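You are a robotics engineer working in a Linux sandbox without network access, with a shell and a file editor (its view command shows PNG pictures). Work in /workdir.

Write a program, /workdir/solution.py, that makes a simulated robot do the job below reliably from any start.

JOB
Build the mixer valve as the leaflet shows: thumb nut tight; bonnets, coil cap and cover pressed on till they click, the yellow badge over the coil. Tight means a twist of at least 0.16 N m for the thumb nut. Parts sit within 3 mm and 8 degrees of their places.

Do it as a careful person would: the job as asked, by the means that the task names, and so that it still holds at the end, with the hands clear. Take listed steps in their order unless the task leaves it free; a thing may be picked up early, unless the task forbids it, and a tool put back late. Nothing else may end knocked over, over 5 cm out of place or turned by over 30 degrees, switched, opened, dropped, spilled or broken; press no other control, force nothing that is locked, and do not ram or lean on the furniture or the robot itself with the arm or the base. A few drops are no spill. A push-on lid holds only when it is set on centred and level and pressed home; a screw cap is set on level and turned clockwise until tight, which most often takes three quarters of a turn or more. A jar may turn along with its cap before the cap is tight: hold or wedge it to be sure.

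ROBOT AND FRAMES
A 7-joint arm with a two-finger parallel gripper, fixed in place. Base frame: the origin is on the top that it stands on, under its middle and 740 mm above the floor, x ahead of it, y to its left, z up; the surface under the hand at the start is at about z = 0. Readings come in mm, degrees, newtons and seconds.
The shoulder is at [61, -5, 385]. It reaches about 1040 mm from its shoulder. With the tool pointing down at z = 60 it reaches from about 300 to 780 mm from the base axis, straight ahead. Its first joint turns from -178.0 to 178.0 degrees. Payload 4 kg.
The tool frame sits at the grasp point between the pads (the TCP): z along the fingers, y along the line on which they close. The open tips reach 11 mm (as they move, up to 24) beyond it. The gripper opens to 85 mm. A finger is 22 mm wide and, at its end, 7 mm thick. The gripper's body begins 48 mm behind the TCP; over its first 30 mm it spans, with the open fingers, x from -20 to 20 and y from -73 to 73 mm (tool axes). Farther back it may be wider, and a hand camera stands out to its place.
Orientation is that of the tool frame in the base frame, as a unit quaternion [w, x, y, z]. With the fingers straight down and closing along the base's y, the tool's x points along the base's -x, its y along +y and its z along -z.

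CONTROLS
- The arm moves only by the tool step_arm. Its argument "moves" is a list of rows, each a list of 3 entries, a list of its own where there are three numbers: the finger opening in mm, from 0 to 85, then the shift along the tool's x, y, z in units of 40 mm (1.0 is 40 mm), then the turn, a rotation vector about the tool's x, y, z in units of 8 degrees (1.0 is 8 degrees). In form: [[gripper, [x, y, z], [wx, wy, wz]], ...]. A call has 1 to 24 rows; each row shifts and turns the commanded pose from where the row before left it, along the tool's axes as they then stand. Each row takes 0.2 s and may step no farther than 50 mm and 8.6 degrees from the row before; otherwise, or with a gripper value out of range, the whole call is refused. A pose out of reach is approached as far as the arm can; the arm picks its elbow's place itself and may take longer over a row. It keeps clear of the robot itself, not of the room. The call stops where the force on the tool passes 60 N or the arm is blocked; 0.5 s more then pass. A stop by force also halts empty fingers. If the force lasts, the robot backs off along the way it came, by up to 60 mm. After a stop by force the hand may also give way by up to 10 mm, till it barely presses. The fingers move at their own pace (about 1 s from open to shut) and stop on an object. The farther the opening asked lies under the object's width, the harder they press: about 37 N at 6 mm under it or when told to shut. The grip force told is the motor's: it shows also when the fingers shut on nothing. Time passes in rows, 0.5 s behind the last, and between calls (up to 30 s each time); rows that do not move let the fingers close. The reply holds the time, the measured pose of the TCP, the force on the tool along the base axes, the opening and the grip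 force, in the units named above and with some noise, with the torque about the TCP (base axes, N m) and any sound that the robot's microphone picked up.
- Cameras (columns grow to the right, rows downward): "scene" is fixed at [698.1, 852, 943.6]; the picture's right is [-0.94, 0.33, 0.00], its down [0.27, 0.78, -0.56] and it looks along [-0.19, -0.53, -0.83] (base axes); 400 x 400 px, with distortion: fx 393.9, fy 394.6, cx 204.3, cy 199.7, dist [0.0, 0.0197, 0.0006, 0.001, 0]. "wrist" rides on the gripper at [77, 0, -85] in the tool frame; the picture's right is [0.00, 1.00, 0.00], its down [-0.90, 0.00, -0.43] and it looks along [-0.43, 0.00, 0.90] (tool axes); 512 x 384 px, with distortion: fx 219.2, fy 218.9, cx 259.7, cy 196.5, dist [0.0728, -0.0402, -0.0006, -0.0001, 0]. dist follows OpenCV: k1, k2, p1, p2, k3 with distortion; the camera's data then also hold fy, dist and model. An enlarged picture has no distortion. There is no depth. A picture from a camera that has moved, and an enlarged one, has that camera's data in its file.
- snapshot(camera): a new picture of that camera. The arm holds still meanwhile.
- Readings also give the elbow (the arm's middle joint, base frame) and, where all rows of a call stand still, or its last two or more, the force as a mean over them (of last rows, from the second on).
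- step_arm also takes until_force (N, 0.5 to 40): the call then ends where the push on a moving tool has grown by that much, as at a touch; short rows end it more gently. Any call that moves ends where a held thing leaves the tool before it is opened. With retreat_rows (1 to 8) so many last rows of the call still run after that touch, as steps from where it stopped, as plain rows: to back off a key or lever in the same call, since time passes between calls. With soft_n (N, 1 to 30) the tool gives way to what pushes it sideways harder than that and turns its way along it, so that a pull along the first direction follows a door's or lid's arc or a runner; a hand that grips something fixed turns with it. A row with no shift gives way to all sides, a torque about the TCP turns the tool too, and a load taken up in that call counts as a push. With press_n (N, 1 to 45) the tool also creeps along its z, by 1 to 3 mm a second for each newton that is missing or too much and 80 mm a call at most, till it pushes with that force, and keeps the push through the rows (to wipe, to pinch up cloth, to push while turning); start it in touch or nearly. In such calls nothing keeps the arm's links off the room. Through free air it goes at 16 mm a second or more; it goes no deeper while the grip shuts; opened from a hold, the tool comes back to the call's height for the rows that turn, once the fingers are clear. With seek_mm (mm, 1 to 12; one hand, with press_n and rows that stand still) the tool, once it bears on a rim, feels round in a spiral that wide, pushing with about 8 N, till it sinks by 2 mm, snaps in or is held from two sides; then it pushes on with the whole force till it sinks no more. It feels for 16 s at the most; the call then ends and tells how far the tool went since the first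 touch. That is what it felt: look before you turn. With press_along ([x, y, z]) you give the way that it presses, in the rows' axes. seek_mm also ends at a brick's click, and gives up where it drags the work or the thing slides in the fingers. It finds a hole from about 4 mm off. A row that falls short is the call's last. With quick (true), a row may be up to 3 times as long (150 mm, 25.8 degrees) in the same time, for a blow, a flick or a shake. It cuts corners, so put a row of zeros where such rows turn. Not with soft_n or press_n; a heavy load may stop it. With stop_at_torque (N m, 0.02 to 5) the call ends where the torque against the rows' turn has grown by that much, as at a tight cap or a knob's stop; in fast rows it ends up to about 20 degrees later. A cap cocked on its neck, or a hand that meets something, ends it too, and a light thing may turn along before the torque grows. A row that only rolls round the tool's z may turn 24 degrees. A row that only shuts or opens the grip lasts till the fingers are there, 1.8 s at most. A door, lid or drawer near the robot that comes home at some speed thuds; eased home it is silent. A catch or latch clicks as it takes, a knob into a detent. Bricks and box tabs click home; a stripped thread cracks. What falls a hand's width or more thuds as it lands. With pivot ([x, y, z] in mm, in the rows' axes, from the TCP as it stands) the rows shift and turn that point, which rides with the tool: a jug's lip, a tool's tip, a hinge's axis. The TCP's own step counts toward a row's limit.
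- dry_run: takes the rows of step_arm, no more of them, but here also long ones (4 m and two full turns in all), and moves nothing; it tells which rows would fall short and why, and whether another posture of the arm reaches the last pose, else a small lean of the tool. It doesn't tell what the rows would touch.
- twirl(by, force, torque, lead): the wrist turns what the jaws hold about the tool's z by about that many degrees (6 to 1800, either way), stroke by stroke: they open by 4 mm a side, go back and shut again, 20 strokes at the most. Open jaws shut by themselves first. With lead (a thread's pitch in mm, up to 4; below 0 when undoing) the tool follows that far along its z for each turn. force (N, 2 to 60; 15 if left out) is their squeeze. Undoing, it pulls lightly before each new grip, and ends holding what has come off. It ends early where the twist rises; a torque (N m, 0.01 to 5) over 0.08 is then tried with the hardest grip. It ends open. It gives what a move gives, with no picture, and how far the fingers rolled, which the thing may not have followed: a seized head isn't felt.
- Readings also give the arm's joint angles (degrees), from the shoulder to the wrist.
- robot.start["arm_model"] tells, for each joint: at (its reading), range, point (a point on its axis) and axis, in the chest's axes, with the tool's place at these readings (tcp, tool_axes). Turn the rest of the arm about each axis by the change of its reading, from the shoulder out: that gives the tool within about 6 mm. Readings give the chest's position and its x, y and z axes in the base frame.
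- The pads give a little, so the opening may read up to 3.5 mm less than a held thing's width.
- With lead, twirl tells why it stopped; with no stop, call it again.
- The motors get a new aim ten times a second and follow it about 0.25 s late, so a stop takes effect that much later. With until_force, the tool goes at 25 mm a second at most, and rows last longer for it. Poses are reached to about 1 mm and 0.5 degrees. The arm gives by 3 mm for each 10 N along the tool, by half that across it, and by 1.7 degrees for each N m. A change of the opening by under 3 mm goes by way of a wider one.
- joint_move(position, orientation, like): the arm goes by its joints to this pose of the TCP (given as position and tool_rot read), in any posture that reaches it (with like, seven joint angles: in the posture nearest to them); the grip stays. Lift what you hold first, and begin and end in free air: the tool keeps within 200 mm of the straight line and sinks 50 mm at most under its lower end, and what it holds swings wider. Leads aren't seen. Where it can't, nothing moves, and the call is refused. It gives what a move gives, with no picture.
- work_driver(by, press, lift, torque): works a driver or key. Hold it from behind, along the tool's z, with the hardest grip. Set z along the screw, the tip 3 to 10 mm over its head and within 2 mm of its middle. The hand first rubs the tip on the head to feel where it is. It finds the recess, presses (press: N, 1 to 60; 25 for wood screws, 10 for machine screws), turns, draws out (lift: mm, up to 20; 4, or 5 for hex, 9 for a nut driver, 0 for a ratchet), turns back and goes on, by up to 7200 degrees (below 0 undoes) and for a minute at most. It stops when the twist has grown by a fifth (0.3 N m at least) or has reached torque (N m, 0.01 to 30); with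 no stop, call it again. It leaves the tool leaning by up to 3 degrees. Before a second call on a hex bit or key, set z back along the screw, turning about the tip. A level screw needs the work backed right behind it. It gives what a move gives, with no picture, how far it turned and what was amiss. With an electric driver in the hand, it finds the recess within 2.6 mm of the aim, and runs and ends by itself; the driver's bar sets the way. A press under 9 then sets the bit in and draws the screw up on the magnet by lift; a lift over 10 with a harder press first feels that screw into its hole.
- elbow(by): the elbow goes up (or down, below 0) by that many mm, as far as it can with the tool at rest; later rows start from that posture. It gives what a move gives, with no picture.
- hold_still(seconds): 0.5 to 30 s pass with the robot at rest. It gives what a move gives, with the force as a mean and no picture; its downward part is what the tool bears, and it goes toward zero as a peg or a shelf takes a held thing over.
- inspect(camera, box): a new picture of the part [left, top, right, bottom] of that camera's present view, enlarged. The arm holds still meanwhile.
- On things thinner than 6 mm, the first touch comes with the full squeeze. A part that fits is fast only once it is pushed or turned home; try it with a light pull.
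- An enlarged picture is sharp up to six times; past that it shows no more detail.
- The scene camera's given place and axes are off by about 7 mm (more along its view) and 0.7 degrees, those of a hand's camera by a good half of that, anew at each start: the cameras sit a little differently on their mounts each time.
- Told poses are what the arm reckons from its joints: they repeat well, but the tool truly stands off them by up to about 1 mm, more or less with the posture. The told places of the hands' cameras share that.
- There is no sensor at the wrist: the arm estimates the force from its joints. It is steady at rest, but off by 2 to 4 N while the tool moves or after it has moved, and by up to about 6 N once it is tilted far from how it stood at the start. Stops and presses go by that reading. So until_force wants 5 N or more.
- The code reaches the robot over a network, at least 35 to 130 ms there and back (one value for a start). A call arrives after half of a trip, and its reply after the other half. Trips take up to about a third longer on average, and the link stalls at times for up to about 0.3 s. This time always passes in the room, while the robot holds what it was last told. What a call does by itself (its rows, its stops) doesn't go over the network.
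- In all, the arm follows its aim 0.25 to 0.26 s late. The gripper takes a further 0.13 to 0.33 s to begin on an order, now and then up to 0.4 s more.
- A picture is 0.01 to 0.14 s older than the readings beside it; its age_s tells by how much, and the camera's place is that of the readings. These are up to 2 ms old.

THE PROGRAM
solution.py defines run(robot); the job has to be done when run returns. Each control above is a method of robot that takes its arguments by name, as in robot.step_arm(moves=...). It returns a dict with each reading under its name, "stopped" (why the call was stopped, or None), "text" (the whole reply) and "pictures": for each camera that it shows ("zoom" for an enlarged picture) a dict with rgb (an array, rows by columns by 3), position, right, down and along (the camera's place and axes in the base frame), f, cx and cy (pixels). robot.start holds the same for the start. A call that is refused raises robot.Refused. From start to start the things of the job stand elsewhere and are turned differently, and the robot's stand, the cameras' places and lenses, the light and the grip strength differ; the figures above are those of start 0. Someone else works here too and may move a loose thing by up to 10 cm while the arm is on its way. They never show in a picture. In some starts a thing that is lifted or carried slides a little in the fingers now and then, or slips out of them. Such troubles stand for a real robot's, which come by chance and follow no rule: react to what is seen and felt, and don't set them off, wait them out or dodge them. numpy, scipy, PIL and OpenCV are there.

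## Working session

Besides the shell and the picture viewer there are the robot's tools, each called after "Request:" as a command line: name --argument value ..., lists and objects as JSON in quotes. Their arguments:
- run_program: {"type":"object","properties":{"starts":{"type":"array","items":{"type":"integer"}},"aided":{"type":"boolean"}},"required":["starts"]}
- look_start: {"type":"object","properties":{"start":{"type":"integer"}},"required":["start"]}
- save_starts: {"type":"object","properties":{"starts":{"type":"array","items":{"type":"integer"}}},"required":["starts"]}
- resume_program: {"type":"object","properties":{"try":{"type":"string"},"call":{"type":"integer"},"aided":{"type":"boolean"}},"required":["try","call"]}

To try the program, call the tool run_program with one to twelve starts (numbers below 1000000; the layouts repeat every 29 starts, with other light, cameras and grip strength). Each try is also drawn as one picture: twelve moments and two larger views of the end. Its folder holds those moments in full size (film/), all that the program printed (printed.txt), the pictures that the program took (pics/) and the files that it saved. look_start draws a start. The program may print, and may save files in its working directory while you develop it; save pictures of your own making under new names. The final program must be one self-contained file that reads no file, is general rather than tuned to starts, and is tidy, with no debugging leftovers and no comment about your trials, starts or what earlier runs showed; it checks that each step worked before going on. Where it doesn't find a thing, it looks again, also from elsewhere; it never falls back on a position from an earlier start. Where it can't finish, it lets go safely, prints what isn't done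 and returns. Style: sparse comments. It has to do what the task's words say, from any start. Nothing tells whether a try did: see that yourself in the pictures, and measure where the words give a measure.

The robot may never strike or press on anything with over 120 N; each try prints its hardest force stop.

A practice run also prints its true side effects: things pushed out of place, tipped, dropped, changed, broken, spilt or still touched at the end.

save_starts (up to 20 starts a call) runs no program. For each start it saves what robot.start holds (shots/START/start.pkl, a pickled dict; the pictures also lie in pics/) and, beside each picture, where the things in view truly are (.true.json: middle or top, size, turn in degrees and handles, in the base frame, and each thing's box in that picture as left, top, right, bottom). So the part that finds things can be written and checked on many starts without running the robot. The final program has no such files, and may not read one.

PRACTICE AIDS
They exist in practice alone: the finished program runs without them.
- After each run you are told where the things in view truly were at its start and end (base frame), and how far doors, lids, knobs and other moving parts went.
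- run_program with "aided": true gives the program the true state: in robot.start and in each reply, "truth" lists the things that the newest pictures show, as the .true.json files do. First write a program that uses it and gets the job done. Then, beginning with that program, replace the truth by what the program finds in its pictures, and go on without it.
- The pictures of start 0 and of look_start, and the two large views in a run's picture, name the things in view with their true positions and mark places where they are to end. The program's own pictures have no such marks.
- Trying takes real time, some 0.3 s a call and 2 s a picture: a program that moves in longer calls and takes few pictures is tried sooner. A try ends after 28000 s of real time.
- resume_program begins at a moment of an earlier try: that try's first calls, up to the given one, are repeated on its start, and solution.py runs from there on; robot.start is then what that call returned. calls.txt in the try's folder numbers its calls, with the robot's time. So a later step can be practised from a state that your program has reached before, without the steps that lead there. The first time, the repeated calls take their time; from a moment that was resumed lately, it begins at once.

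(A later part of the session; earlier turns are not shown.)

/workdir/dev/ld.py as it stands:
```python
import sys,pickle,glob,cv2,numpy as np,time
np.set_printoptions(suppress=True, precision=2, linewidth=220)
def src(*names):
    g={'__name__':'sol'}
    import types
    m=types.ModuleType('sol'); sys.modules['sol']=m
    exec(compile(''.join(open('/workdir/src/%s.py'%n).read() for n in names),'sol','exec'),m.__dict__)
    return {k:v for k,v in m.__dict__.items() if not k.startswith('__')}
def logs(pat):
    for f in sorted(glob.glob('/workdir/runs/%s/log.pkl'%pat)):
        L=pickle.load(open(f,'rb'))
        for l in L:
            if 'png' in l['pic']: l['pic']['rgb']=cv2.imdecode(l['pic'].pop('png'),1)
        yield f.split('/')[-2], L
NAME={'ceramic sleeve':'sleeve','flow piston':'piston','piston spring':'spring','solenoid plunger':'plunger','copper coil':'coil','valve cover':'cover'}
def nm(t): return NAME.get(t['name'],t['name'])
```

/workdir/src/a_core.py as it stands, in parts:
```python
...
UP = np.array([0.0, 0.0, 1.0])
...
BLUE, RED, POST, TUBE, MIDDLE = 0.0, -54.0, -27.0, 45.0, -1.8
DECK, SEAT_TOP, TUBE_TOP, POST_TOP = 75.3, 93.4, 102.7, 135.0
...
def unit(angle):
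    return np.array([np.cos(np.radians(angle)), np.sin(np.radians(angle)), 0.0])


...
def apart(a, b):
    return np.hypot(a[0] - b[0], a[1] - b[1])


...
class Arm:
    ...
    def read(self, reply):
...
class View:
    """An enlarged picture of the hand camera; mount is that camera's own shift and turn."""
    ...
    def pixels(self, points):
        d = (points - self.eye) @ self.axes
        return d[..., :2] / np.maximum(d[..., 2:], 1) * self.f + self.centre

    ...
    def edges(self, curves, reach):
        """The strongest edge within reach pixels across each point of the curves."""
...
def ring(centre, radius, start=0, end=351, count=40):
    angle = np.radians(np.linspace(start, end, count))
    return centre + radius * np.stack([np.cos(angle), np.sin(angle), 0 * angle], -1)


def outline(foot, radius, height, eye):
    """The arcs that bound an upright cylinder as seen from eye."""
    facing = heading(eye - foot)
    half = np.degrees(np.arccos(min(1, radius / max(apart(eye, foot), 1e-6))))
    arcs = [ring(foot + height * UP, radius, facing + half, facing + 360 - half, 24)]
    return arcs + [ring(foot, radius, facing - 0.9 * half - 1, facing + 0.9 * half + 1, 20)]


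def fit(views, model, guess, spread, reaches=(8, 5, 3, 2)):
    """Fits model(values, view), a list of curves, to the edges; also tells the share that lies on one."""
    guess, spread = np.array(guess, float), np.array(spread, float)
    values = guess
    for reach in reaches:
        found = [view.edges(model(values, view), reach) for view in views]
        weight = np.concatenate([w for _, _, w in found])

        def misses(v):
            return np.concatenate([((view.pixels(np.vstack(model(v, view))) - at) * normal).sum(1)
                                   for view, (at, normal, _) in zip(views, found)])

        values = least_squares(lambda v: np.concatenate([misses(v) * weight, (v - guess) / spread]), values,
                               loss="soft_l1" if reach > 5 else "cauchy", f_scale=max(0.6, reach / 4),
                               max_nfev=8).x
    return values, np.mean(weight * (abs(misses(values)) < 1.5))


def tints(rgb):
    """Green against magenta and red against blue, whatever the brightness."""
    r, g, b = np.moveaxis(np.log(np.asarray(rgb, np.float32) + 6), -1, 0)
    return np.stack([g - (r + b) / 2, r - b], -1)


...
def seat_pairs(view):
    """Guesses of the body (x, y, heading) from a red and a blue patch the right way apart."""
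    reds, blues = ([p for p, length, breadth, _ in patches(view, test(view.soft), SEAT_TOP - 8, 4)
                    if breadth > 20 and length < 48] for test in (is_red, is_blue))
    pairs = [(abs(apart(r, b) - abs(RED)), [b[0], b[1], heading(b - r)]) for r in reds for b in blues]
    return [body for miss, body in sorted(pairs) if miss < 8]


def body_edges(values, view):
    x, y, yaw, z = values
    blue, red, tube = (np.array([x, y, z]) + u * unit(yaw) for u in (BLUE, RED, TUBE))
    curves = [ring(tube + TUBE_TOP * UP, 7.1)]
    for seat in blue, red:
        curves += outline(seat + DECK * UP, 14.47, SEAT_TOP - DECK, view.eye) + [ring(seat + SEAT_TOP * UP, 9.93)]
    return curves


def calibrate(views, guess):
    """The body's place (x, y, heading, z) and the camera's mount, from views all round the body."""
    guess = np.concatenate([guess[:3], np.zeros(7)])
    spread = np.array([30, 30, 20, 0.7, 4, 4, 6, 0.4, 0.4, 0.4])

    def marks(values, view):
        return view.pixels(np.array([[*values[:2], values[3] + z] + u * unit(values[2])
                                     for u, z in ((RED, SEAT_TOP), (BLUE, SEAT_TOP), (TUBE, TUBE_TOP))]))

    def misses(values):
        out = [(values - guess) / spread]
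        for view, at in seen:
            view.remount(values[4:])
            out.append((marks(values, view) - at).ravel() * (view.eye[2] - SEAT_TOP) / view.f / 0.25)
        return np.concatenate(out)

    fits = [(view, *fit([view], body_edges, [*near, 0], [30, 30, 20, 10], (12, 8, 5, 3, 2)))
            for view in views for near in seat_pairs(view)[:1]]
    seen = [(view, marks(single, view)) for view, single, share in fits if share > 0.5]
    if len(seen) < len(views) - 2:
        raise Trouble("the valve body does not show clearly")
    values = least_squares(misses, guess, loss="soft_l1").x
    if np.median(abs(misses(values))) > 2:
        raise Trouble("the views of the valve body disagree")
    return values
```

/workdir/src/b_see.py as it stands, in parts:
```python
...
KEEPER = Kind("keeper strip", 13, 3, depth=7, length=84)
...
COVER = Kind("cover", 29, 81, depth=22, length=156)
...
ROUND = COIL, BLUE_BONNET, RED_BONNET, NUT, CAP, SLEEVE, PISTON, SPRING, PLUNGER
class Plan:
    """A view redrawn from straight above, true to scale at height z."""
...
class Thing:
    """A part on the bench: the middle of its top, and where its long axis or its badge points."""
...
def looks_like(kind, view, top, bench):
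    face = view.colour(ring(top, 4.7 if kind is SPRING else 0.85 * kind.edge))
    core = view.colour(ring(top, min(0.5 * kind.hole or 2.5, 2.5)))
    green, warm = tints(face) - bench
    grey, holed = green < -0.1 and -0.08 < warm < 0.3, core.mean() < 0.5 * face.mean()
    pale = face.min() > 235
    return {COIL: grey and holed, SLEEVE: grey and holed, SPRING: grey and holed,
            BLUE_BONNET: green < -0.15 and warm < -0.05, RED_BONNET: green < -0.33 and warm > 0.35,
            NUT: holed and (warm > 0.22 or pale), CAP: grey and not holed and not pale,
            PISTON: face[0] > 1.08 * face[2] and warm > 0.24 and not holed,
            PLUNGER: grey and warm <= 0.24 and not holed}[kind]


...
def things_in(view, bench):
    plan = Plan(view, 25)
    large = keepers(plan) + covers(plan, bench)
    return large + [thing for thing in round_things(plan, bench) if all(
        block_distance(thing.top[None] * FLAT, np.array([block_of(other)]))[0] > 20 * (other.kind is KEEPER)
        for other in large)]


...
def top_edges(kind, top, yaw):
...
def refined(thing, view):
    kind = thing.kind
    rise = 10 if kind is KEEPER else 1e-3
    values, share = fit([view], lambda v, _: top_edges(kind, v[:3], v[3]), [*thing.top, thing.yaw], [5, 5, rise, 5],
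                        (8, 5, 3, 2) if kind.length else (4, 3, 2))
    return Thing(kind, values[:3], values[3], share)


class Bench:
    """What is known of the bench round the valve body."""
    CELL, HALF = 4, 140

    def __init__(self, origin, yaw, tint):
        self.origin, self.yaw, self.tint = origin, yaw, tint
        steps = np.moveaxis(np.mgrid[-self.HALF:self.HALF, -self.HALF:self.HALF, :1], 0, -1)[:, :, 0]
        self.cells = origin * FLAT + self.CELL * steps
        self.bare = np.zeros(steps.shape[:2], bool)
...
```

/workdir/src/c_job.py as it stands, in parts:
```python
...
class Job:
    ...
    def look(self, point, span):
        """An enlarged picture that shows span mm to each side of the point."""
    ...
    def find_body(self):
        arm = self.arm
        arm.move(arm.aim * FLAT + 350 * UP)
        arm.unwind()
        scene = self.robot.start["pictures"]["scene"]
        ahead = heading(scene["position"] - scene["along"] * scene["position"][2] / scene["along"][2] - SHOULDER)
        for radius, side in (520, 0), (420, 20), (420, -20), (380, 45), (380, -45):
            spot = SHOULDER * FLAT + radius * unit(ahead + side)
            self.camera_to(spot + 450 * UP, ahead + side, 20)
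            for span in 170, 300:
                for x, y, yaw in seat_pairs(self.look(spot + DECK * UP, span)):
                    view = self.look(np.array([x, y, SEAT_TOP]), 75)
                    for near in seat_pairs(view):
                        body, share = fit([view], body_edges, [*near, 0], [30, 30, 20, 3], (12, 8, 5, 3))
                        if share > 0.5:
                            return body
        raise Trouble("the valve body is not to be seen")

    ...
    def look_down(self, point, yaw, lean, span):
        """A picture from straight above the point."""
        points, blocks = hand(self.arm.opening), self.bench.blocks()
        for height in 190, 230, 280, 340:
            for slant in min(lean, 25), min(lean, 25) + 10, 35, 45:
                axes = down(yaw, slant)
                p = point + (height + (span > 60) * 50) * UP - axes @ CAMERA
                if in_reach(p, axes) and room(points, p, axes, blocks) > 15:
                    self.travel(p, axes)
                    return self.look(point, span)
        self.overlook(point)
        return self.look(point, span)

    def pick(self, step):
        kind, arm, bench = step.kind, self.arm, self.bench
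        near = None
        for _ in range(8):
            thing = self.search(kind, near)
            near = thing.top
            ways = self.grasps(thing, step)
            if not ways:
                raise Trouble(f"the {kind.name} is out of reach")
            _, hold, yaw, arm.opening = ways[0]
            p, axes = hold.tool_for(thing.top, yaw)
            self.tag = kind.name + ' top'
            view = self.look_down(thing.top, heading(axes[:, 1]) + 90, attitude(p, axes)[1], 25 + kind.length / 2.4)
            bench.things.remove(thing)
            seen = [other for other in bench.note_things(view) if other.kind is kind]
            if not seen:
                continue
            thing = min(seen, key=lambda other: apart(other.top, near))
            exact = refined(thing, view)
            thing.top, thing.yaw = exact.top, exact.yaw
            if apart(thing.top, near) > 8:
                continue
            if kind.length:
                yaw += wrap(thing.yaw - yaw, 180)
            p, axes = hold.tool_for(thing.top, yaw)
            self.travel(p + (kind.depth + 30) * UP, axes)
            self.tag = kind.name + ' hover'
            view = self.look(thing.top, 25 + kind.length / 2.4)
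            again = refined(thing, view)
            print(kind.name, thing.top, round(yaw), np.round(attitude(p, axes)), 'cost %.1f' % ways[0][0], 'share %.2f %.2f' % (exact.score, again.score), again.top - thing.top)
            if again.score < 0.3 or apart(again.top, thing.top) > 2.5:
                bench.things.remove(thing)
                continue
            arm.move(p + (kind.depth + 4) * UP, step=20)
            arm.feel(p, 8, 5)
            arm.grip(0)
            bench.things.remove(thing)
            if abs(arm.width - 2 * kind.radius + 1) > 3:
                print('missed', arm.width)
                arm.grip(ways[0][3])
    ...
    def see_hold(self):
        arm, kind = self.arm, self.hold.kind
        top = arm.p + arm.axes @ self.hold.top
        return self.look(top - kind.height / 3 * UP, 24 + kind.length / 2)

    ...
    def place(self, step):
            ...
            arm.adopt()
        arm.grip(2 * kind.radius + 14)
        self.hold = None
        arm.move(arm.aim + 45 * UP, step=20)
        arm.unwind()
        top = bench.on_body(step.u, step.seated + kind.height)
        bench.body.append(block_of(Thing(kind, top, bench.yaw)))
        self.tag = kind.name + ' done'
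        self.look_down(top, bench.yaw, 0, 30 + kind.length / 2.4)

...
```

View /workdir/pics/m.png

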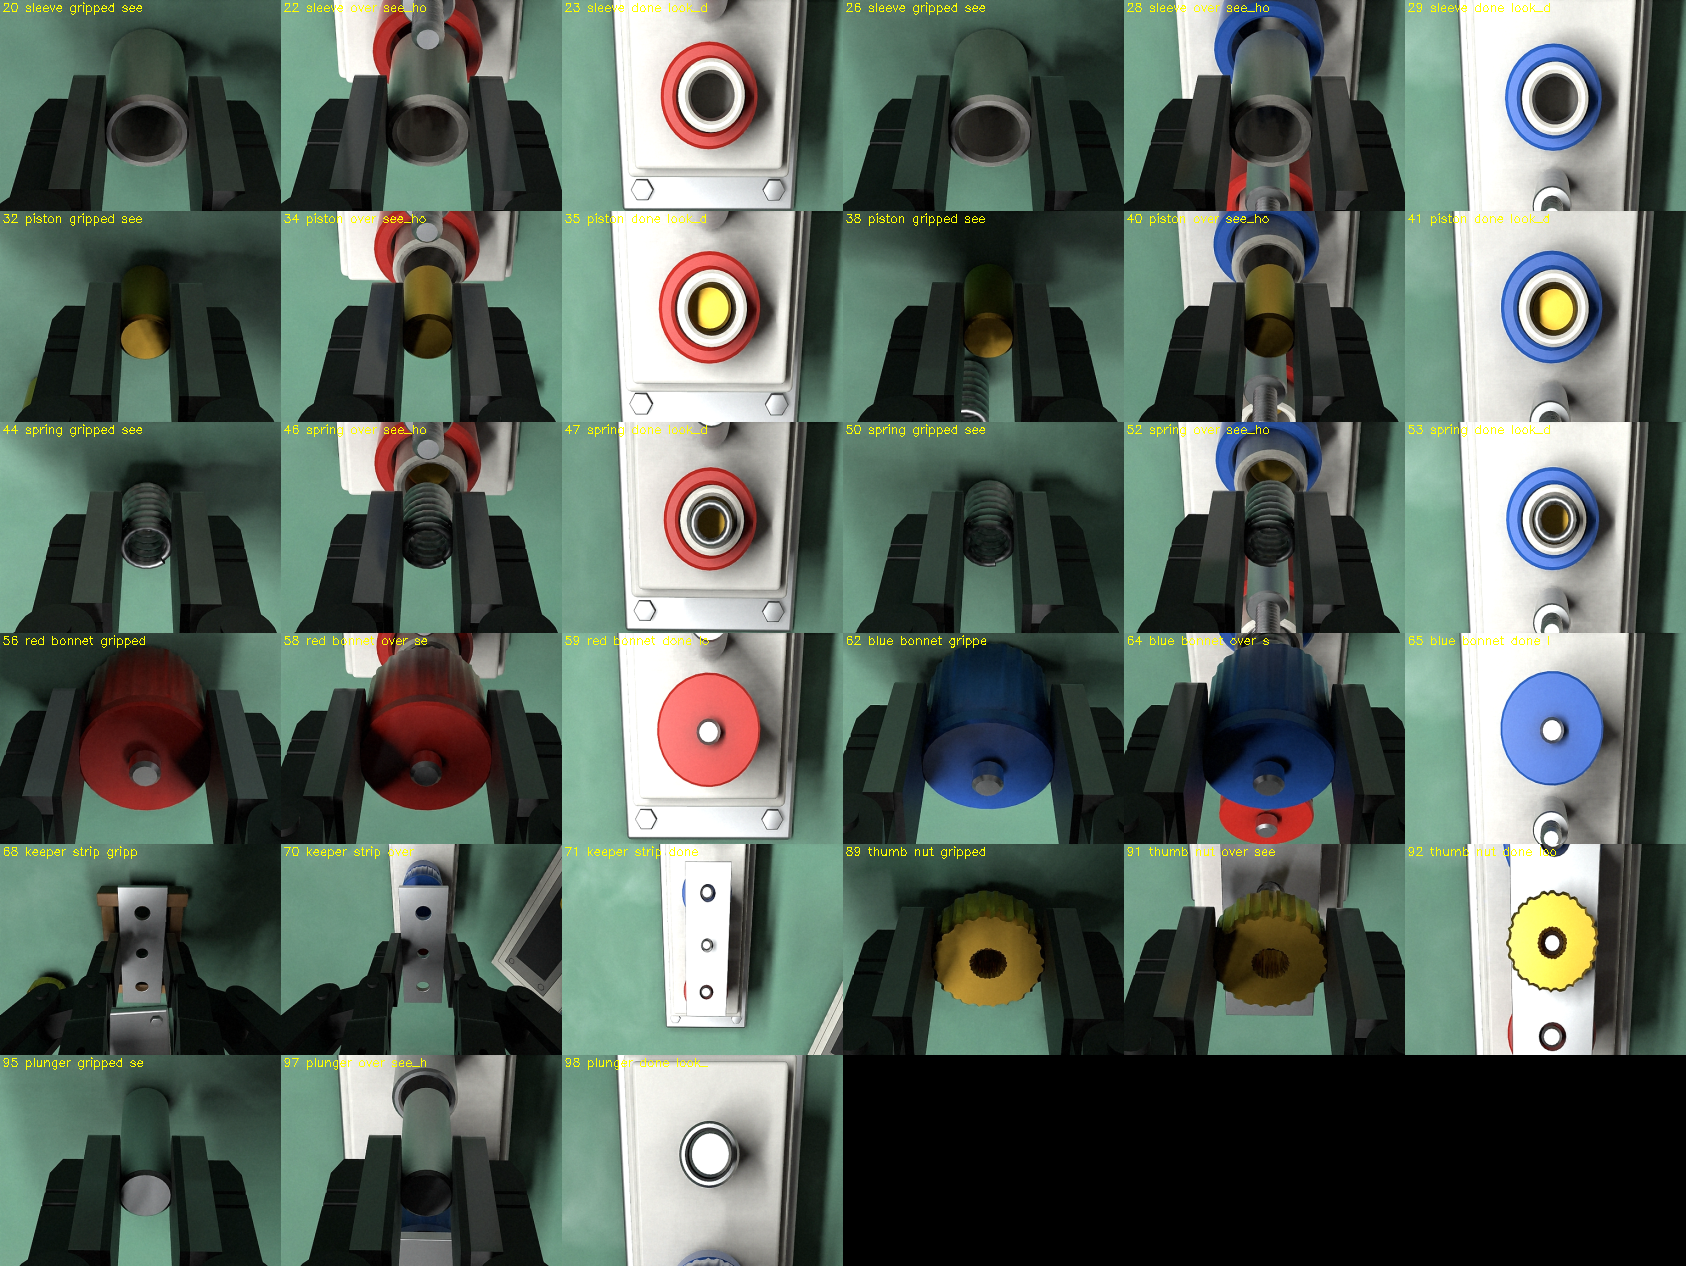

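```bash
cd /workdir && python - <<'E'
s=open('src/a_core.py').read()
i=s.index('def fit('); j=s.index('def tints(')
s=s[:i]+'''def fit(view, model, guess, spread, reaches):
    """Fits model(values), a list of curves, to edges within reach; also tells the share that lies on one."""
    guess, spread = np.array(guess, float), np.array(spread, float)
    values = guess
    scale = view.f / ((np.vstack(model(guess)).mean(0) - view.eye) @ view.axes[:, 2])
    for reach in reaches:
        at, normal, weight = view.edges(model(values), max(reach * scale, 2))

        def misses(v):
            return ((view.pixels(np.vstack(model(v))) - at) * normal).sum(1) / scale

        values = least_squares(lambda v: np.concatenate([misses(v) * weight, 0.3 * (v - guess) / spread]), values,
                               loss="soft_l1" if reach > 1.8 else "cauchy", f_scale=reach / 3.5, max_nfev=8).x
    return values, np.mean(weight * (abs(misses(values)) < max(0.45, 1.3 / scale)))


'''+s[j:]
i=s.index('def body_edges('); j=s.index('def calibrate(')
s=s[:i]+'''def body_in(view):
    """The body's place (x, y, heading, z) as this one view shows it, or None."""
    def model(values):
        blue, red, tube = (values[[0, 1, 3]] + u * unit(values[2]) for u in (BLUE, RED, TUBE))
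        curves = [ring(tube + TUBE_TOP * UP, 7.1)]
        for seat in blue, red:
            curves += outline(seat + DECK * UP, 14.47, SEAT_TOP - DECK, view.eye) + [ring(seat + SEAT_TOP * UP, 9.93)]
        return curves

    for near in seat_pairs(view):
        values, share = fit(view, model, [*near, 0], [30, 30, 20, 10], (4.5, 3, 2, 1.1, 0.7))
        if share > 0.5:
            return values
    return None


'''+s[j:]
s=s.replace('''    fits = [(view, *fit([view], body_edges, [*near, 0], [30, 30, 20, 10], (12, 8, 5, 3, 2)))
            for view in views for near in seat_pairs(view)[:1]]
    seen = [(view, marks(single, view)) for view, single, share in fits if share > 0.5]
''','''    seen = [(view, marks(single, view)) for view, single in zip(views, map(body_in, views)) if single is not None]
''')
open('src/a_core.py','w').write(s)
s=open('src/c_job.py').read()
s=s.replace('''                    view = self.look(np.array([x, y, SEAT_TOP]), 75)
                    for near in seat_pairs(view):
                        body, share = fit([view], body_edges, [*near, 0], [30, 30, 20, 3], (12, 8, 5, 3))
                        if share > 0.5:
                            return body
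''','''                    body = body_in(self.look(np.array([x, y, SEAT_TOP]), 75))
                    if body is not None:
                        return body
''').replace("for x, y, yaw in seat_pairs","for x, y, _ in seat_pairs")
s=s.replace("25 + kind.length / 2.4","18 + max(kind.radius, kind.length / 2)")
s=s.replace("return self.look(top - kind.height / 3 * UP, 24 + kind.length / 2)","return self.look(top - kind.height / 3 * UP, 15 + max(kind.radius, kind.length / 2))")
s=s.replace("(height + (span > 60) * 50)","(height + (span > 80) * 50)")
s=s.replace("        for _ in range(8):\n            thing = self.search","        for _ in range(4):\n            thing = self.search")
open('src/c_job.py','w').write(s)
s=open('src/b_see.py').read()
s=s.replace('''fit([view], lambda v, _: top_edges(kind, v[:3], v[3]), [*thing.top, thing.yaw], [5, 5, rise, 5],
                        (8, 5, 3, 2) if kind.length else (4, 3, 2))''','''fit(view, lambda v: top_edges(kind, v[:3], v[3]), [*thing.top, thing.yaw], [5, 5, rise, 5],
                        (3, 2, 1.2, 0.7) if kind.length else (1.2, 0.8, 0.6))''')
s=s.replace('''    grey, holed = green < -0.1 and -0.08 < warm < 0.3, core.mean() < 0.5 * face.mean()
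''','''    grey = green < -0.1 and -0.08 < warm < 0.3
    holed = core.mean() < 0.5 * face.mean() or tints(core)[0] > bench[0] - 0.1 and core[0] < core[1]
''')
open('src/b_see.py','w').write(s)
E
cat > dev/t5.py <<'E'
from ld import *
globals().update(src('a_core','b_see'))
K={k.name:k for k in ROUND+(KEEPER,COVER)}
for name,L in logs(sys.argv[1]):
    for i,l in enumerate(L):
        t=l['tag']
        if ' top look_down' in t or ' hover pick' in t:
            k=K[t.split(' top ')[0].split(' hover ')[0]]
            v=View(l['pic'],l['mount']); T=[x for x in things_in(v,l['body'][2])]
            o=[]
            for x in T:
                r=refined(x,v); o.append('%s %.2f %.2f %s'%(x.kind.name,x.score,r.score,r.top-x.top))
            print(name,i,t[:20],o)
E
cd dev; python t5.py 012_start24 | head -40
```

```text
012_start24 18 sleeve top look_down ['sleeve 0.96 0.99 [ 0.2   0.01 -0.  ]']
012_start24 19 sleeve hover pick<bu ['sleeve 0.92 0.86 [-0.1  -0.04 -0.  ]']
012_start24 24 sleeve top look_down ['sleeve 0.96 0.84 [-0.05 -0.22 -0.  ]']
012_start24 25 sleeve hover pick<bu ['sleeve 0.96 0.80 [ 0.05  0.06 -0.  ]']
012_start24 30 piston top look_down ['piston 0.98 1.00 [ 0.17 -0.02 -0.  ]']
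012_start24 31 piston hover pick<bu ['piston 0.98 0.98 [ 0.2  -0.13 -0.  ]']
012_start24 36 piston top look_down ['piston 0.98 0.98 [ 0.12 -0.18 -0.  ]']
012_start24 37 piston hover pick<bu ['piston 0.97 1.00 [ 0.11  0.18 -0.  ]']
012_start24 42 spring top look_down ['spring 0.90 0.98 [-0.34 -0.29 -0.  ]']
012_start24 43 spring hover pick<bu ['spring 0.84 0.77 [ 0.28 -0.07 -0.  ]']
012_start24 48 spring top look_down ['spring 0.94 0.98 [-0.11  0.17  0.  ]']
012_start24 49 spring hover pick<bu ['spring 0.82 0.75 [ 0.34 -0.42 -0.  ]']
012_start24 54 red bonnet top look_ ['red bonnet 0.98 0.57 [0.02 0.1  0.  ]']
012_start24 55 red bonnet hover pic ['red bonnet 0.94 0.65 [0.22 0.03 0.  ]']
012_start24 60 blue bonnet top look ['blue bonnet 0.99 0.60 [ 0.33 -0.13 -0.  ]']
012_start24 61 blue bonnet hover pi ['blue bonnet 0.96 0.82 [-0.38  0.08 -0.  ]']
012_start24 66 keeper strip top loo ['keeper strip 1.00 0.88 [-0.08 -0.14 -0.91]', 'thumb nut 0.83 0.36 [0.21 0.06 0.  ]']
012_start24 67 keeper strip hover p ['keeper strip 1.00 0.92 [-0.33 -0.2  -0.34]']
012_start24 72 thumb nut top look_d ['thumb nut 0.82 0.38 [ 0.13 -0.1  -0.  ]']
012_start24 73 thumb nut hover pick ['thumb nut 0.80 0.41 [0.04 0.11 0.  ]']
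012_start24 75 thumb nut top look_d ['thumb nut 0.84 0.39 [-0.06 -0.32 -0.  ]']
012_start24 76 thumb nut hover pick ['thumb nut 0.82 0.40 [ 0.25 -0.13 -0.  ]']
012_start24 78 thumb nut top look_d ['thumb nut 0.83 0.49 [-0.1   0.17 -0.  ]']
012_start24 79 thumb nut hover pick ['thumb nut 0.83 0.35 [-0.15 -0.04 -0.  ]']
012_start24 81 thumb nut top look_d ['thumb nut 0.85 0.50 [-0.03 -0.1  -0.  ]']
012_start24 82 thumb nut hover pick ['thumb nut 0.83 0.31 [-0.07  0.03  0.  ]']
012_start24 84 thumb nut top look_d ['thumb nut 0.83 0.47 [ 0.2  -0.07 -0.  ]']
012_start24 85 thumb nut hover pick ['thumb nut 0.84 0.36 [ 0.    0.08 -0.  ]']
012_start24 87 thumb nut top look_d ['thumb nut 0.82 0.32 [ 0.32 -0.06 -0.  ]']
012_start24 88 thumb nut hover pick ['thumb nut 0.83 0.35 [-0.    0.13 -0.  ]']
012_start24 93 plunger top look_dow ['plunger 0.97 1.00 [ 0.08 -0.12 -0.  ]']
012_start24 94 plunger hover pick<b ['plunger 0.95 1.00 [ 0.1  -0.19 -0.  ]']
012_start24 99 coil top look_down<p ['coil 0.93 0.65 [-0.14  0.15 -0.  ]']
012_start24 109 coil top look_down<p ['coil 0.93 0.62 [-0.14  0.13 -0.  ]']
012_start24 119 coil top look_down<p ['coil 0.92 0.65 [-0.2  -0.14  0.  ]']
012_start24 129 coil top look_down<p ['coil 0.92 0.65 [ 0.13  0.11 -0.  ]']
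012_start24 139 coil top look_down<p ['coil 0.93 0.65 [ 0.05  0.14 -0.  ]']
012_start24 149 coil top look_down<p ['coil 0.93 0.61 [-0.13  0.01  0.  ]']
012_start24 159 coil top look_down<p ['coil 0.92 0.61 [ 0.06  0.11 -0.  ]']
012_start24 169 coil top look_down<p ['coil 0.92 0.61 [ 0.12 -0.14 -0.  ]']
```

```bash
cd /workdir && python - <<'E'
s=open('src/b_see.py').read()
s=s.replace('''class Bench:''','''def shows(thing, view, slack):
    """Whether the view shows the thing's top where it is thought to be."""
    kind = thing.kind
    if kind.length:
        again = refined(thing, view)
        return again.score > 0.4 and np.linalg.norm(again.top - thing.top) < slack + 1
    circles = Plan(view, thing.top[2]).circles(kind.edge, thing.top[2], 0.5)
    return any(apart(top, thing.top) < slack for top, _ in circles)


class Bench:''')
open('src/b_see.py','w').write(s)
s=open('src/c_job.py').read()
s=s.replace("if again.score < 0.3 or apart(again.top, thing.top) > 2.5:\n","if not shows(thing, view, 2):\n                print('NOT THERE AT HOVER')\n")
s=s.replace("            if not seen:\n","            if not seen:\n                print('NOT THERE AT TOP', kind.name)\n")
s=s.replace("        self.look_down(top, bench.yaw, 0, 30 + kind.length / 2.4)","        view = self.look_down(top, bench.yaw, 0, 30 + kind.length / 2.4)\n        print('   done', shows(Thing(kind, top, bench.yaw), view, 2))")
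open('src/c_job.py','w').write(s)
E
./mk dev/dbg.py
```

```text
(no output)
```

Request:
run_program --starts '[0,2,5,6,7,8,10,18]' --aided true

```text
start 0: the program ran to its end; ended at 729 s after 367 calls; force stops 0; side effects: none; picture: runs/013_start0/film.png
truly, at the start (base frame, mm): ceramic sleeve middle [510.0, 251.0, 16.0], turned -171.0 degrees; flow piston middle [349.0, 158.0, 11.0], turned -171.0 degrees; piston spring middle [351.0, 206.0, 10.0], turned -100.0 degrees; ceramic sleeve middle [482.0, 43.0, 16.0], turned -143.0 degrees; flow piston middle [411.0, 164.0, 11.0], turned -106.0 degrees; piston spring middle [370.0, 31.0, 10.0], turned -141.0 degrees; keeper strip middle [723.0, 286.0, 16.0], turned -130.0 degrees; solenoid plunger middle [594.0, 409.0, 19.0], turned -170.0 degrees; copper coil middle [588.0, 473.0, 14.0], turned -160.0 degrees; blue bonnet middle [302.0, 175.0, 16.0], turned -114.0 degrees; red bonnet middle [374.0, -72.0, 16.0], turned -113.0 degrees; thumb nut middle [540.0, 392.0, 8.0], turned -117.0 degrees; coil cap middle [698.0, 558.0, 8.0], turned -164.0 degrees; valve cover middle [849.0, 430.0, 41.0], turned -144.0 degrees
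truly, at the end (base frame, mm): valve cover middle [576.0, 202.0, 107.0], turned -135.0 degrees; leaflet middle [798.0, 119.0, 133.0], turned -130.0 degrees; keeper rest middle [723.0, 286.0, 7.0], turned -130.0 degrees

start 2: the program ran to its end; ended at 617 s after 314 calls; force stops 0; side effects: none; picture: runs/013_start2/film.png
truly, at the start (base frame, mm): ceramic sleeve middle [465.0, 202.0, 16.0], turned -124.0 degrees; flow piston middle [561.0, 101.0, 11.0], turned -140.0 degrees; piston spring middle [351.0, 96.0, 10.0], turned -122.0 degrees; ceramic sleeve middle [536.0, 72.0, 16.0], turned -97.0 degrees; flow piston middle [400.0, 127.0, 11.0], turned -171.0 degrees; piston spring middle [474.0, 4.0, 10.0], turned -142.0 degrees; keeper strip middle [733.0, 276.0, 16.0], turned -135.0 degrees; solenoid plunger middle [674.0, 387.0, 19.0], turned -159.0 degrees; copper coil middle [597.0, 430.0, 14.0], turned -122.0 degrees; blue bonnet middle [297.0, 184.0, 16.0], turned -119.0 degrees; red bonnet middle [502.0, -72.0, 16.0], turned -126.0 degrees; thumb nut middle [525.0, 281.0, 8.0], turned -156.0 degrees; coil cap middle [766.0, 471.0, 8.0], turned -169.0 degrees; valve cover middle [867.0, 357.0, 41.0], turned -145.0 degrees
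truly, at the end (base frame, mm): valve cover middle [576.0, 202.0, 107.0], turned -135.0 degrees; leaflet middle [830.0, 68.0, 133.0], turned -140.0 degrees; keeper rest middle [733.0, 276.0, 7.0], turned -135.0 degrees

start 5: the program ran to its end; ended at 599 s after 352 calls; force stops 0; side effects: none; picture: runs/013_start5/film.png
truly, at the start (base frame, mm): ceramic sleeve middle [389.0, 150.0, 16.0], turned -114.0 degrees; flow piston middle [372.0, 99.0, 11.0], turned -150.0 degrees; piston spring middle [437.0, -58.0, 10.0], turned -103.0 degrees; ceramic sleeve middle [563.0, 57.0, 16.0], turned -123.0 degrees; flow piston middle [446.0, 197.0, 11.0], turned -139.0 degrees; piston spring middle [429.0, 137.0, 10.0], turned -134.0 degrees; keeper strip middle [742.0, 204.0, 16.0], turned -135.0 degrees; solenoid plunger middle [520.0, 360.0, 19.0], turned -104.0 degrees; copper coil middle [580.0, 483.0, 14.0], turned -101.0 degrees; blue bonnet middle [301.0, 173.0, 16.0], turned -114.0 degrees; red bonnet middle [453.0, 61.0, 16.0], turned -107.0 degrees; thumb nut middle [693.0, 257.0, 8.0], turned -104.0 degrees; coil cap middle [694.0, 468.0, 8.0], turned -114.0 degrees; valve cover middle [853.0, 383.0, 41.0], turned -117.0 degrees; leaflet middle [763.0, 24.0, 133.0], turned -136.0 degrees
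truly, at the end (base frame, mm): valve cover middle [576.0, 202.0, 107.0], turned -135.0 degrees; leaflet middle [763.0, 24.0, 133.0], turned -136.0 degrees; keeper rest middle [740.0, 203.0, 7.0], turned -135.0 degrees

start 6: the program ran to its end; ended at 578 s after 283 calls; force stops 0; side effects: none; picture: runs/013_start6/film.png
truly, at the start (base frame, mm): ceramic sleeve middle [472.0, 258.0, 16.0], turned -111.0 degrees; flow piston middle [400.0, 100.0, 11.0], turned -123.0 degrees; piston spring middle [375.0, 209.0, 10.0], turned -165.0 degrees; ceramic sleeve middle [429.0, 157.0, 16.0], turned -108.0 degrees; flow piston middle [454.0, 195.0, 11.0], turned -144.0 degrees; piston spring middle [420.0, -30.0, 10.0], turned -130.0 degrees; keeper strip middle [711.0, 306.0, 16.0], turned -158.0 degrees; solenoid plunger middle [574.0, 382.0, 19.0], turned -114.0 degrees; copper coil middle [597.0, 463.0, 14.0], turned -119.0 degrees; blue bonnet middle [279.0, 103.0, 16.0], turned -144.0 degrees; red bonnet middle [340.0, -11.0, 16.0], turned -99.0 degrees; thumb nut middle [596.0, 302.0, 8.0], turned -150.0 degrees; coil cap middle [764.0, 482.0, 8.0], turned -155.0 degrees; valve cover middle [865.0, 428.0, 41.0], turned -117.0 degrees; keeper rest middle [711.0, 306.0, 7.0], turned -158.0 degrees; leaflet middle [702.0, -18.0, 133.0], turned -148.0 degrees
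truly, at the end (base frame, mm): keeper strip middle [559.0, 185.0, 122.0], turned -135.0 degrees; copper coil middle [610.0, 235.0, 88.0], turned -115.0 degrees; blue bonnet middle [578.0, 203.0, 110.0], turned -124.0 degrees; red bonnet middle [540.0, 165.0, 110.0], turned -52.0 degrees; thumb nut middle [559.0, 184.0, 131.0], turned 99.0 degrees; coil cap middle [610.0, 235.0, 110.0], turned -143.0 degrees; valve cover middle [865.0, 428.0, 41.0], turned -117.0 degrees; leaflet middle [702.0, -18.0, 133.0], turned -148.0 degrees; keeper rest middle [711.0, 307.0, 7.0], turned -158.0 degrees
FAILED
Traceback (most recent call last):
  File "solution.py", line 905, in build
    self.pick(step)
    ~~~~~~~~~^^^^^^
  File "solution.py", line 792, in pick
    raise Trouble(f"the {kind.name} is out of reach")
<run_path>.Trouble: the cover is out of reach

start 7: the program ran to its end; ended at 535 s after 259 calls; force stops 0; side effects: none; picture: runs/013_start7/film.png
truly, at the start (base frame, mm): ceramic sleeve middle [477.0, 219.0, 16.0], turned -157.0 degrees; flow piston middle [424.0, 254.0, 11.0], turned -141.0 degrees; piston spring middle [478.0, 81.0, 10.0], turned -110.0 degrees; ceramic sleeve middle [442.0, 110.0, 16.0], turned -145.0 degrees; flow piston middle [413.0, 74.0, 11.0], turned -165.0 degrees; piston spring middle [385.0, 153.0, 10.0], turned -146.0 degrees; keeper strip middle [707.0, 301.0, 16.0], turned -146.0 degrees; solenoid plunger middle [717.0, 392.0, 19.0], turned -128.0 degrees; copper coil middle [611.0, 470.0, 14.0], turned -156.0 degrees; blue bonnet middle [356.0, 111.0, 16.0], turned -125.0 degrees; red bonnet middle [422.0, -99.0, 16.0], turned -112.0 degrees; coil cap middle [679.0, 506.0, 8.0], turned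 -97.0 degrees; valve cover middle [841.0, 382.0, 41.0], turned -151.0 degrees
truly, at the end (base frame, mm): keeper strip middle [559.0, 183.0, 122.0], turned -135.0 degrees; solenoid plunger middle [610.0, 235.0, 93.0], turned -113.0 degrees; copper coil middle [611.0, 470.0, 14.0], turned -156.0 degrees; blue bonnet middle [578.0, 203.0, 110.0], turned -101.0 degrees; red bonnet middle [540.0, 165.0, 110.0], turned -52.0 degrees; thumb nut middle [559.0, 184.0, 131.0], turned 109.0 degrees; coil cap middle [679.0, 506.0, 8.0], turned -97.0 degrees; valve cover middle [841.0, 382.0, 41.0], turned -151.0 degrees; keeper rest middle [707.0, 300.0, 7.0], turned -146.0 degrees; leaflet middle [797.0, 105.0, 133.0], turned -135.0 degrees
FAILED
Traceback (most recent call last):
  File "solution.py", line 905, in build
    self.pick(step)
    ~~~~~~~~~^^^^^^
  File "solution.py", line 835, in pick
    raise Trouble(f"the {kind.name} could not be picked up")
<run_path>.Trouble: the coil could not be picked up

start 8: the program ran to its end; ended at 22 s after 16 calls; force stops 0; side effects: none; picture: runs/013_start8/film.png
truly, at the start (base frame, mm): ceramic sleeve middle [543.0, 214.0, 16.0], turned -146.0 degrees; flow piston middle [276.0, 173.0, 11.0], turned -169.0 degrees; piston spring middle [344.0, 194.0, 10.0], turned -175.0 degrees; ceramic sleeve middle [419.0, 200.0, 16.0], turned -124.0 degrees; flow piston middle [444.0, 121.0, 11.0], turned -103.0 degrees; piston spring middle [371.0, 120.0, 10.0], turned -133.0 degrees; keeper strip middle [639.0, 390.0, 16.0], turned -121.0 degrees; solenoid plunger middle [613.0, 305.0, 19.0], turned -104.0 degrees; copper coil middle [525.0, 495.0, 14.0], turned -141.0 degrees; blue bonnet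 middle [385.0, 43.0, 16.0], turned -171.0 degrees; red bonnet middle [454.0, 53.0, 16.0], turned -159.0 degrees; thumb nut middle [522.0, 401.0, 8.0], turned -131.0 degrees; coil cap middle [613.0, 548.0, 8.0], turned -113.0 degrees; valve cover middle [783.0, 376.0, 41.0], turned -133.0 degrees; leaflet middle [754.0, 109.0, 133.0], turned -131.0 degrees
truly, at the end (base frame, mm): ceramic sleeve middle [543.0, 214.0, 16.0], turned -146.0 degrees; flow piston middle [276.0, 173.0, 11.0], turned -169.0 degrees; piston spring middle [344.0, 194.0, 10.0], turned -175.0 degrees; ceramic sleeve middle [419.0, 200.0, 16.0], turned -124.0 degrees; flow piston middle [444.0, 121.0, 11.0], turned -103.0 degrees; piston spring middle [371.0, 120.0, 10.0], turned -133.0 degrees; keeper strip middle [639.0, 390.0, 16.0], turned -121.0 degrees; solenoid plunger middle [613.0, 305.0, 19.0], turned -104.0 degrees; copper coil middle [525.0, 495.0, 14.0], turned -141.0 degrees; blue bonnet middle [385.0, 43.0, 16.0], turned -171.0 degrees; red bonnet middle [454.0, 53.0, 16.0], turned -159.0 degrees; thumb nut middle [522.0, 401.0, 8.0], turned -131.0 degrees; coil cap middle [613.0, 548.0, 8.0], turned -113.0 degrees; valve cover middle [783.0, 376.0, 41.0], turned -133.0 degrees; keeper rest middle [639.0, 390.0, 7.0], turned -121.0 degrees; leaflet middle [754.0, 109.0, 133.0], turned -131.0 degrees
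FAILED
Traceback (most recent call last):
  File "solution.py", line 122, in move
    self.follow([(p, self.aim_axes if axes is None else axes)], step)
    ~~~~~~~~~~~^^^^^^^^^^^^^^^^^^^^^^^^^^^^^^^^^^^^^^^^^^^^^^^^^^^^^^
  File "solution.py", line 117, in follow
    raise Trouble(stopped)
<run_path>.Trouble: out of reach

start 10: the program ran to its end; ended at 615 s after 303 calls; force stops 0; side effects: none; picture: runs/013_start10/film.png
truly, at the start (base frame, mm): ceramic sleeve middle [433.0, 293.0, 16.0], turned -159.0 degrees; flow piston middle [558.0, 76.0, 11.0], turned -144.0 degrees; piston spring middle [333.0, 65.0, 10.0], turned -113.0 degrees; ceramic sleeve middle [460.0, 210.0, 16.0], turned -160.0 degrees; flow piston middle [355.0, 132.0, 11.0], turned -128.0 degrees; piston spring middle [416.0, 150.0, 10.0], turned -99.0 degrees; keeper strip middle [719.0, 335.0, 16.0], turned -125.0 degrees; solenoid plunger middle [525.0, 409.0, 19.0], turned -166.0 degrees; copper coil middle [667.0, 487.0, 14.0], turned -164.0 degrees; blue bonnet middle [346.0, 180.0, 16.0], turned -119.0 degrees; red bonnet middle [392.0, -34.0, 16.0], turned -138.0 degrees; thumb nut middle [521.0, 335.0, 8.0], turned -138.0 degrees; coil cap middle [594.0, 461.0, 8.0], turned -149.0 degrees; valve cover middle [848.0, 408.0, 41.0], turned -132.0 degrees
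truly, at the end (base frame, mm): valve cover middle [576.0, 202.0, 107.0], turned -135.0 degrees; leaflet middle [705.0, -38.0, 133.0], turned -115.0 degrees; keeper rest middle [719.0, 335.0, 7.0], turned -125.0 degrees

start 18: the program ran to its end; ended at 221 s after 158 calls; force stops 0; side effects: none; picture: runs/013_start18/film.png
truly, at the start (base frame, mm): ceramic sleeve middle [462.0, 146.0, 16.0], turned -153.0 degrees; flow piston middle [407.0, 144.0, 11.0], turned -161.0 degrees; piston spring middle [308.0, 86.0, 10.0], turned -164.0 degrees; ceramic sleeve middle [330.0, -2.0, 16.0], turned 148.0 degrees; flow piston middle [313.0, 50.0, 11.0], turned 158.0 degrees; piston spring middle [366.0, -58.0, 10.0], turned 148.0 degrees; keeper strip middle [671.0, -47.0, 16.0], turned 150.0 degrees; solenoid plunger middle [663.0, 18.0, 19.0], turned 170.0 degrees; copper coil middle [764.0, 45.0, 14.0], turned 164.0 degrees; blue bonnet middle [247.0, 162.0, 16.0], turned 160.0 degrees; red bonnet middle [200.0, -80.0, 16.0], turned -158.0 degrees; thumb nut middle [550.0, 80.0, 8.0], turned 158.0 degrees; coil cap middle [876.0, 32.0, 8.0], turned -147.0 degrees; valve cover middle [823.0, -143.0, 41.0], turned 151.0 degrees
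truly, at the end (base frame, mm): ceramic sleeve middle [502.0, -14.0, 90.0], turned -174.0 degrees; piston spring middle [448.0, -15.0, 106.0], turned 176.0 degrees; ceramic sleeve middle [447.0, -15.0, 90.0], turned 151.0 degrees; flow piston middle [502.0, -14.0, 85.0], turned 153.0 degrees; piston spring middle [503.0, -14.0, 106.0], turned 162.0 degrees; keeper strip middle [671.0, -47.0, 16.0], turned 150.0 degrees; solenoid plunger middle [663.0, 18.0, 19.0], turned 170.0 degrees; copper coil middle [764.0, 45.0, 14.0], turned 164.0 degrees; blue bonnet middle [247.0, 162.0, 16.0], turned 160.0 degrees; red bonnet middle [200.0, -80.0, 16.0], turned -158.0 degrees; thumb nut middle [550.0, 80.0, 8.0], turned 158.0 degrees; coil cap middle [876.0, 32.0, 8.0], turned -147.0 degrees; valve cover middle [823.0, -143.0, 41.0], turned 151.0 degrees
FAILED
Traceback (most recent call last):
  File "solution.py", line 712, in travel
    arm.follow([poses[0]] * 2 + poses[1:] + [poses[-1], (p, axes)])
    ~~~~~~~~~~^^^^^^^^^^^^^^^^^^^^^^^^^^^^^^^^^^^^^^^^^^^^^^^^^^^^^
  File "solution.py", line 117, in follow
    raise Trouble(stopped)
<run_path>.Trouble: out of reach
```

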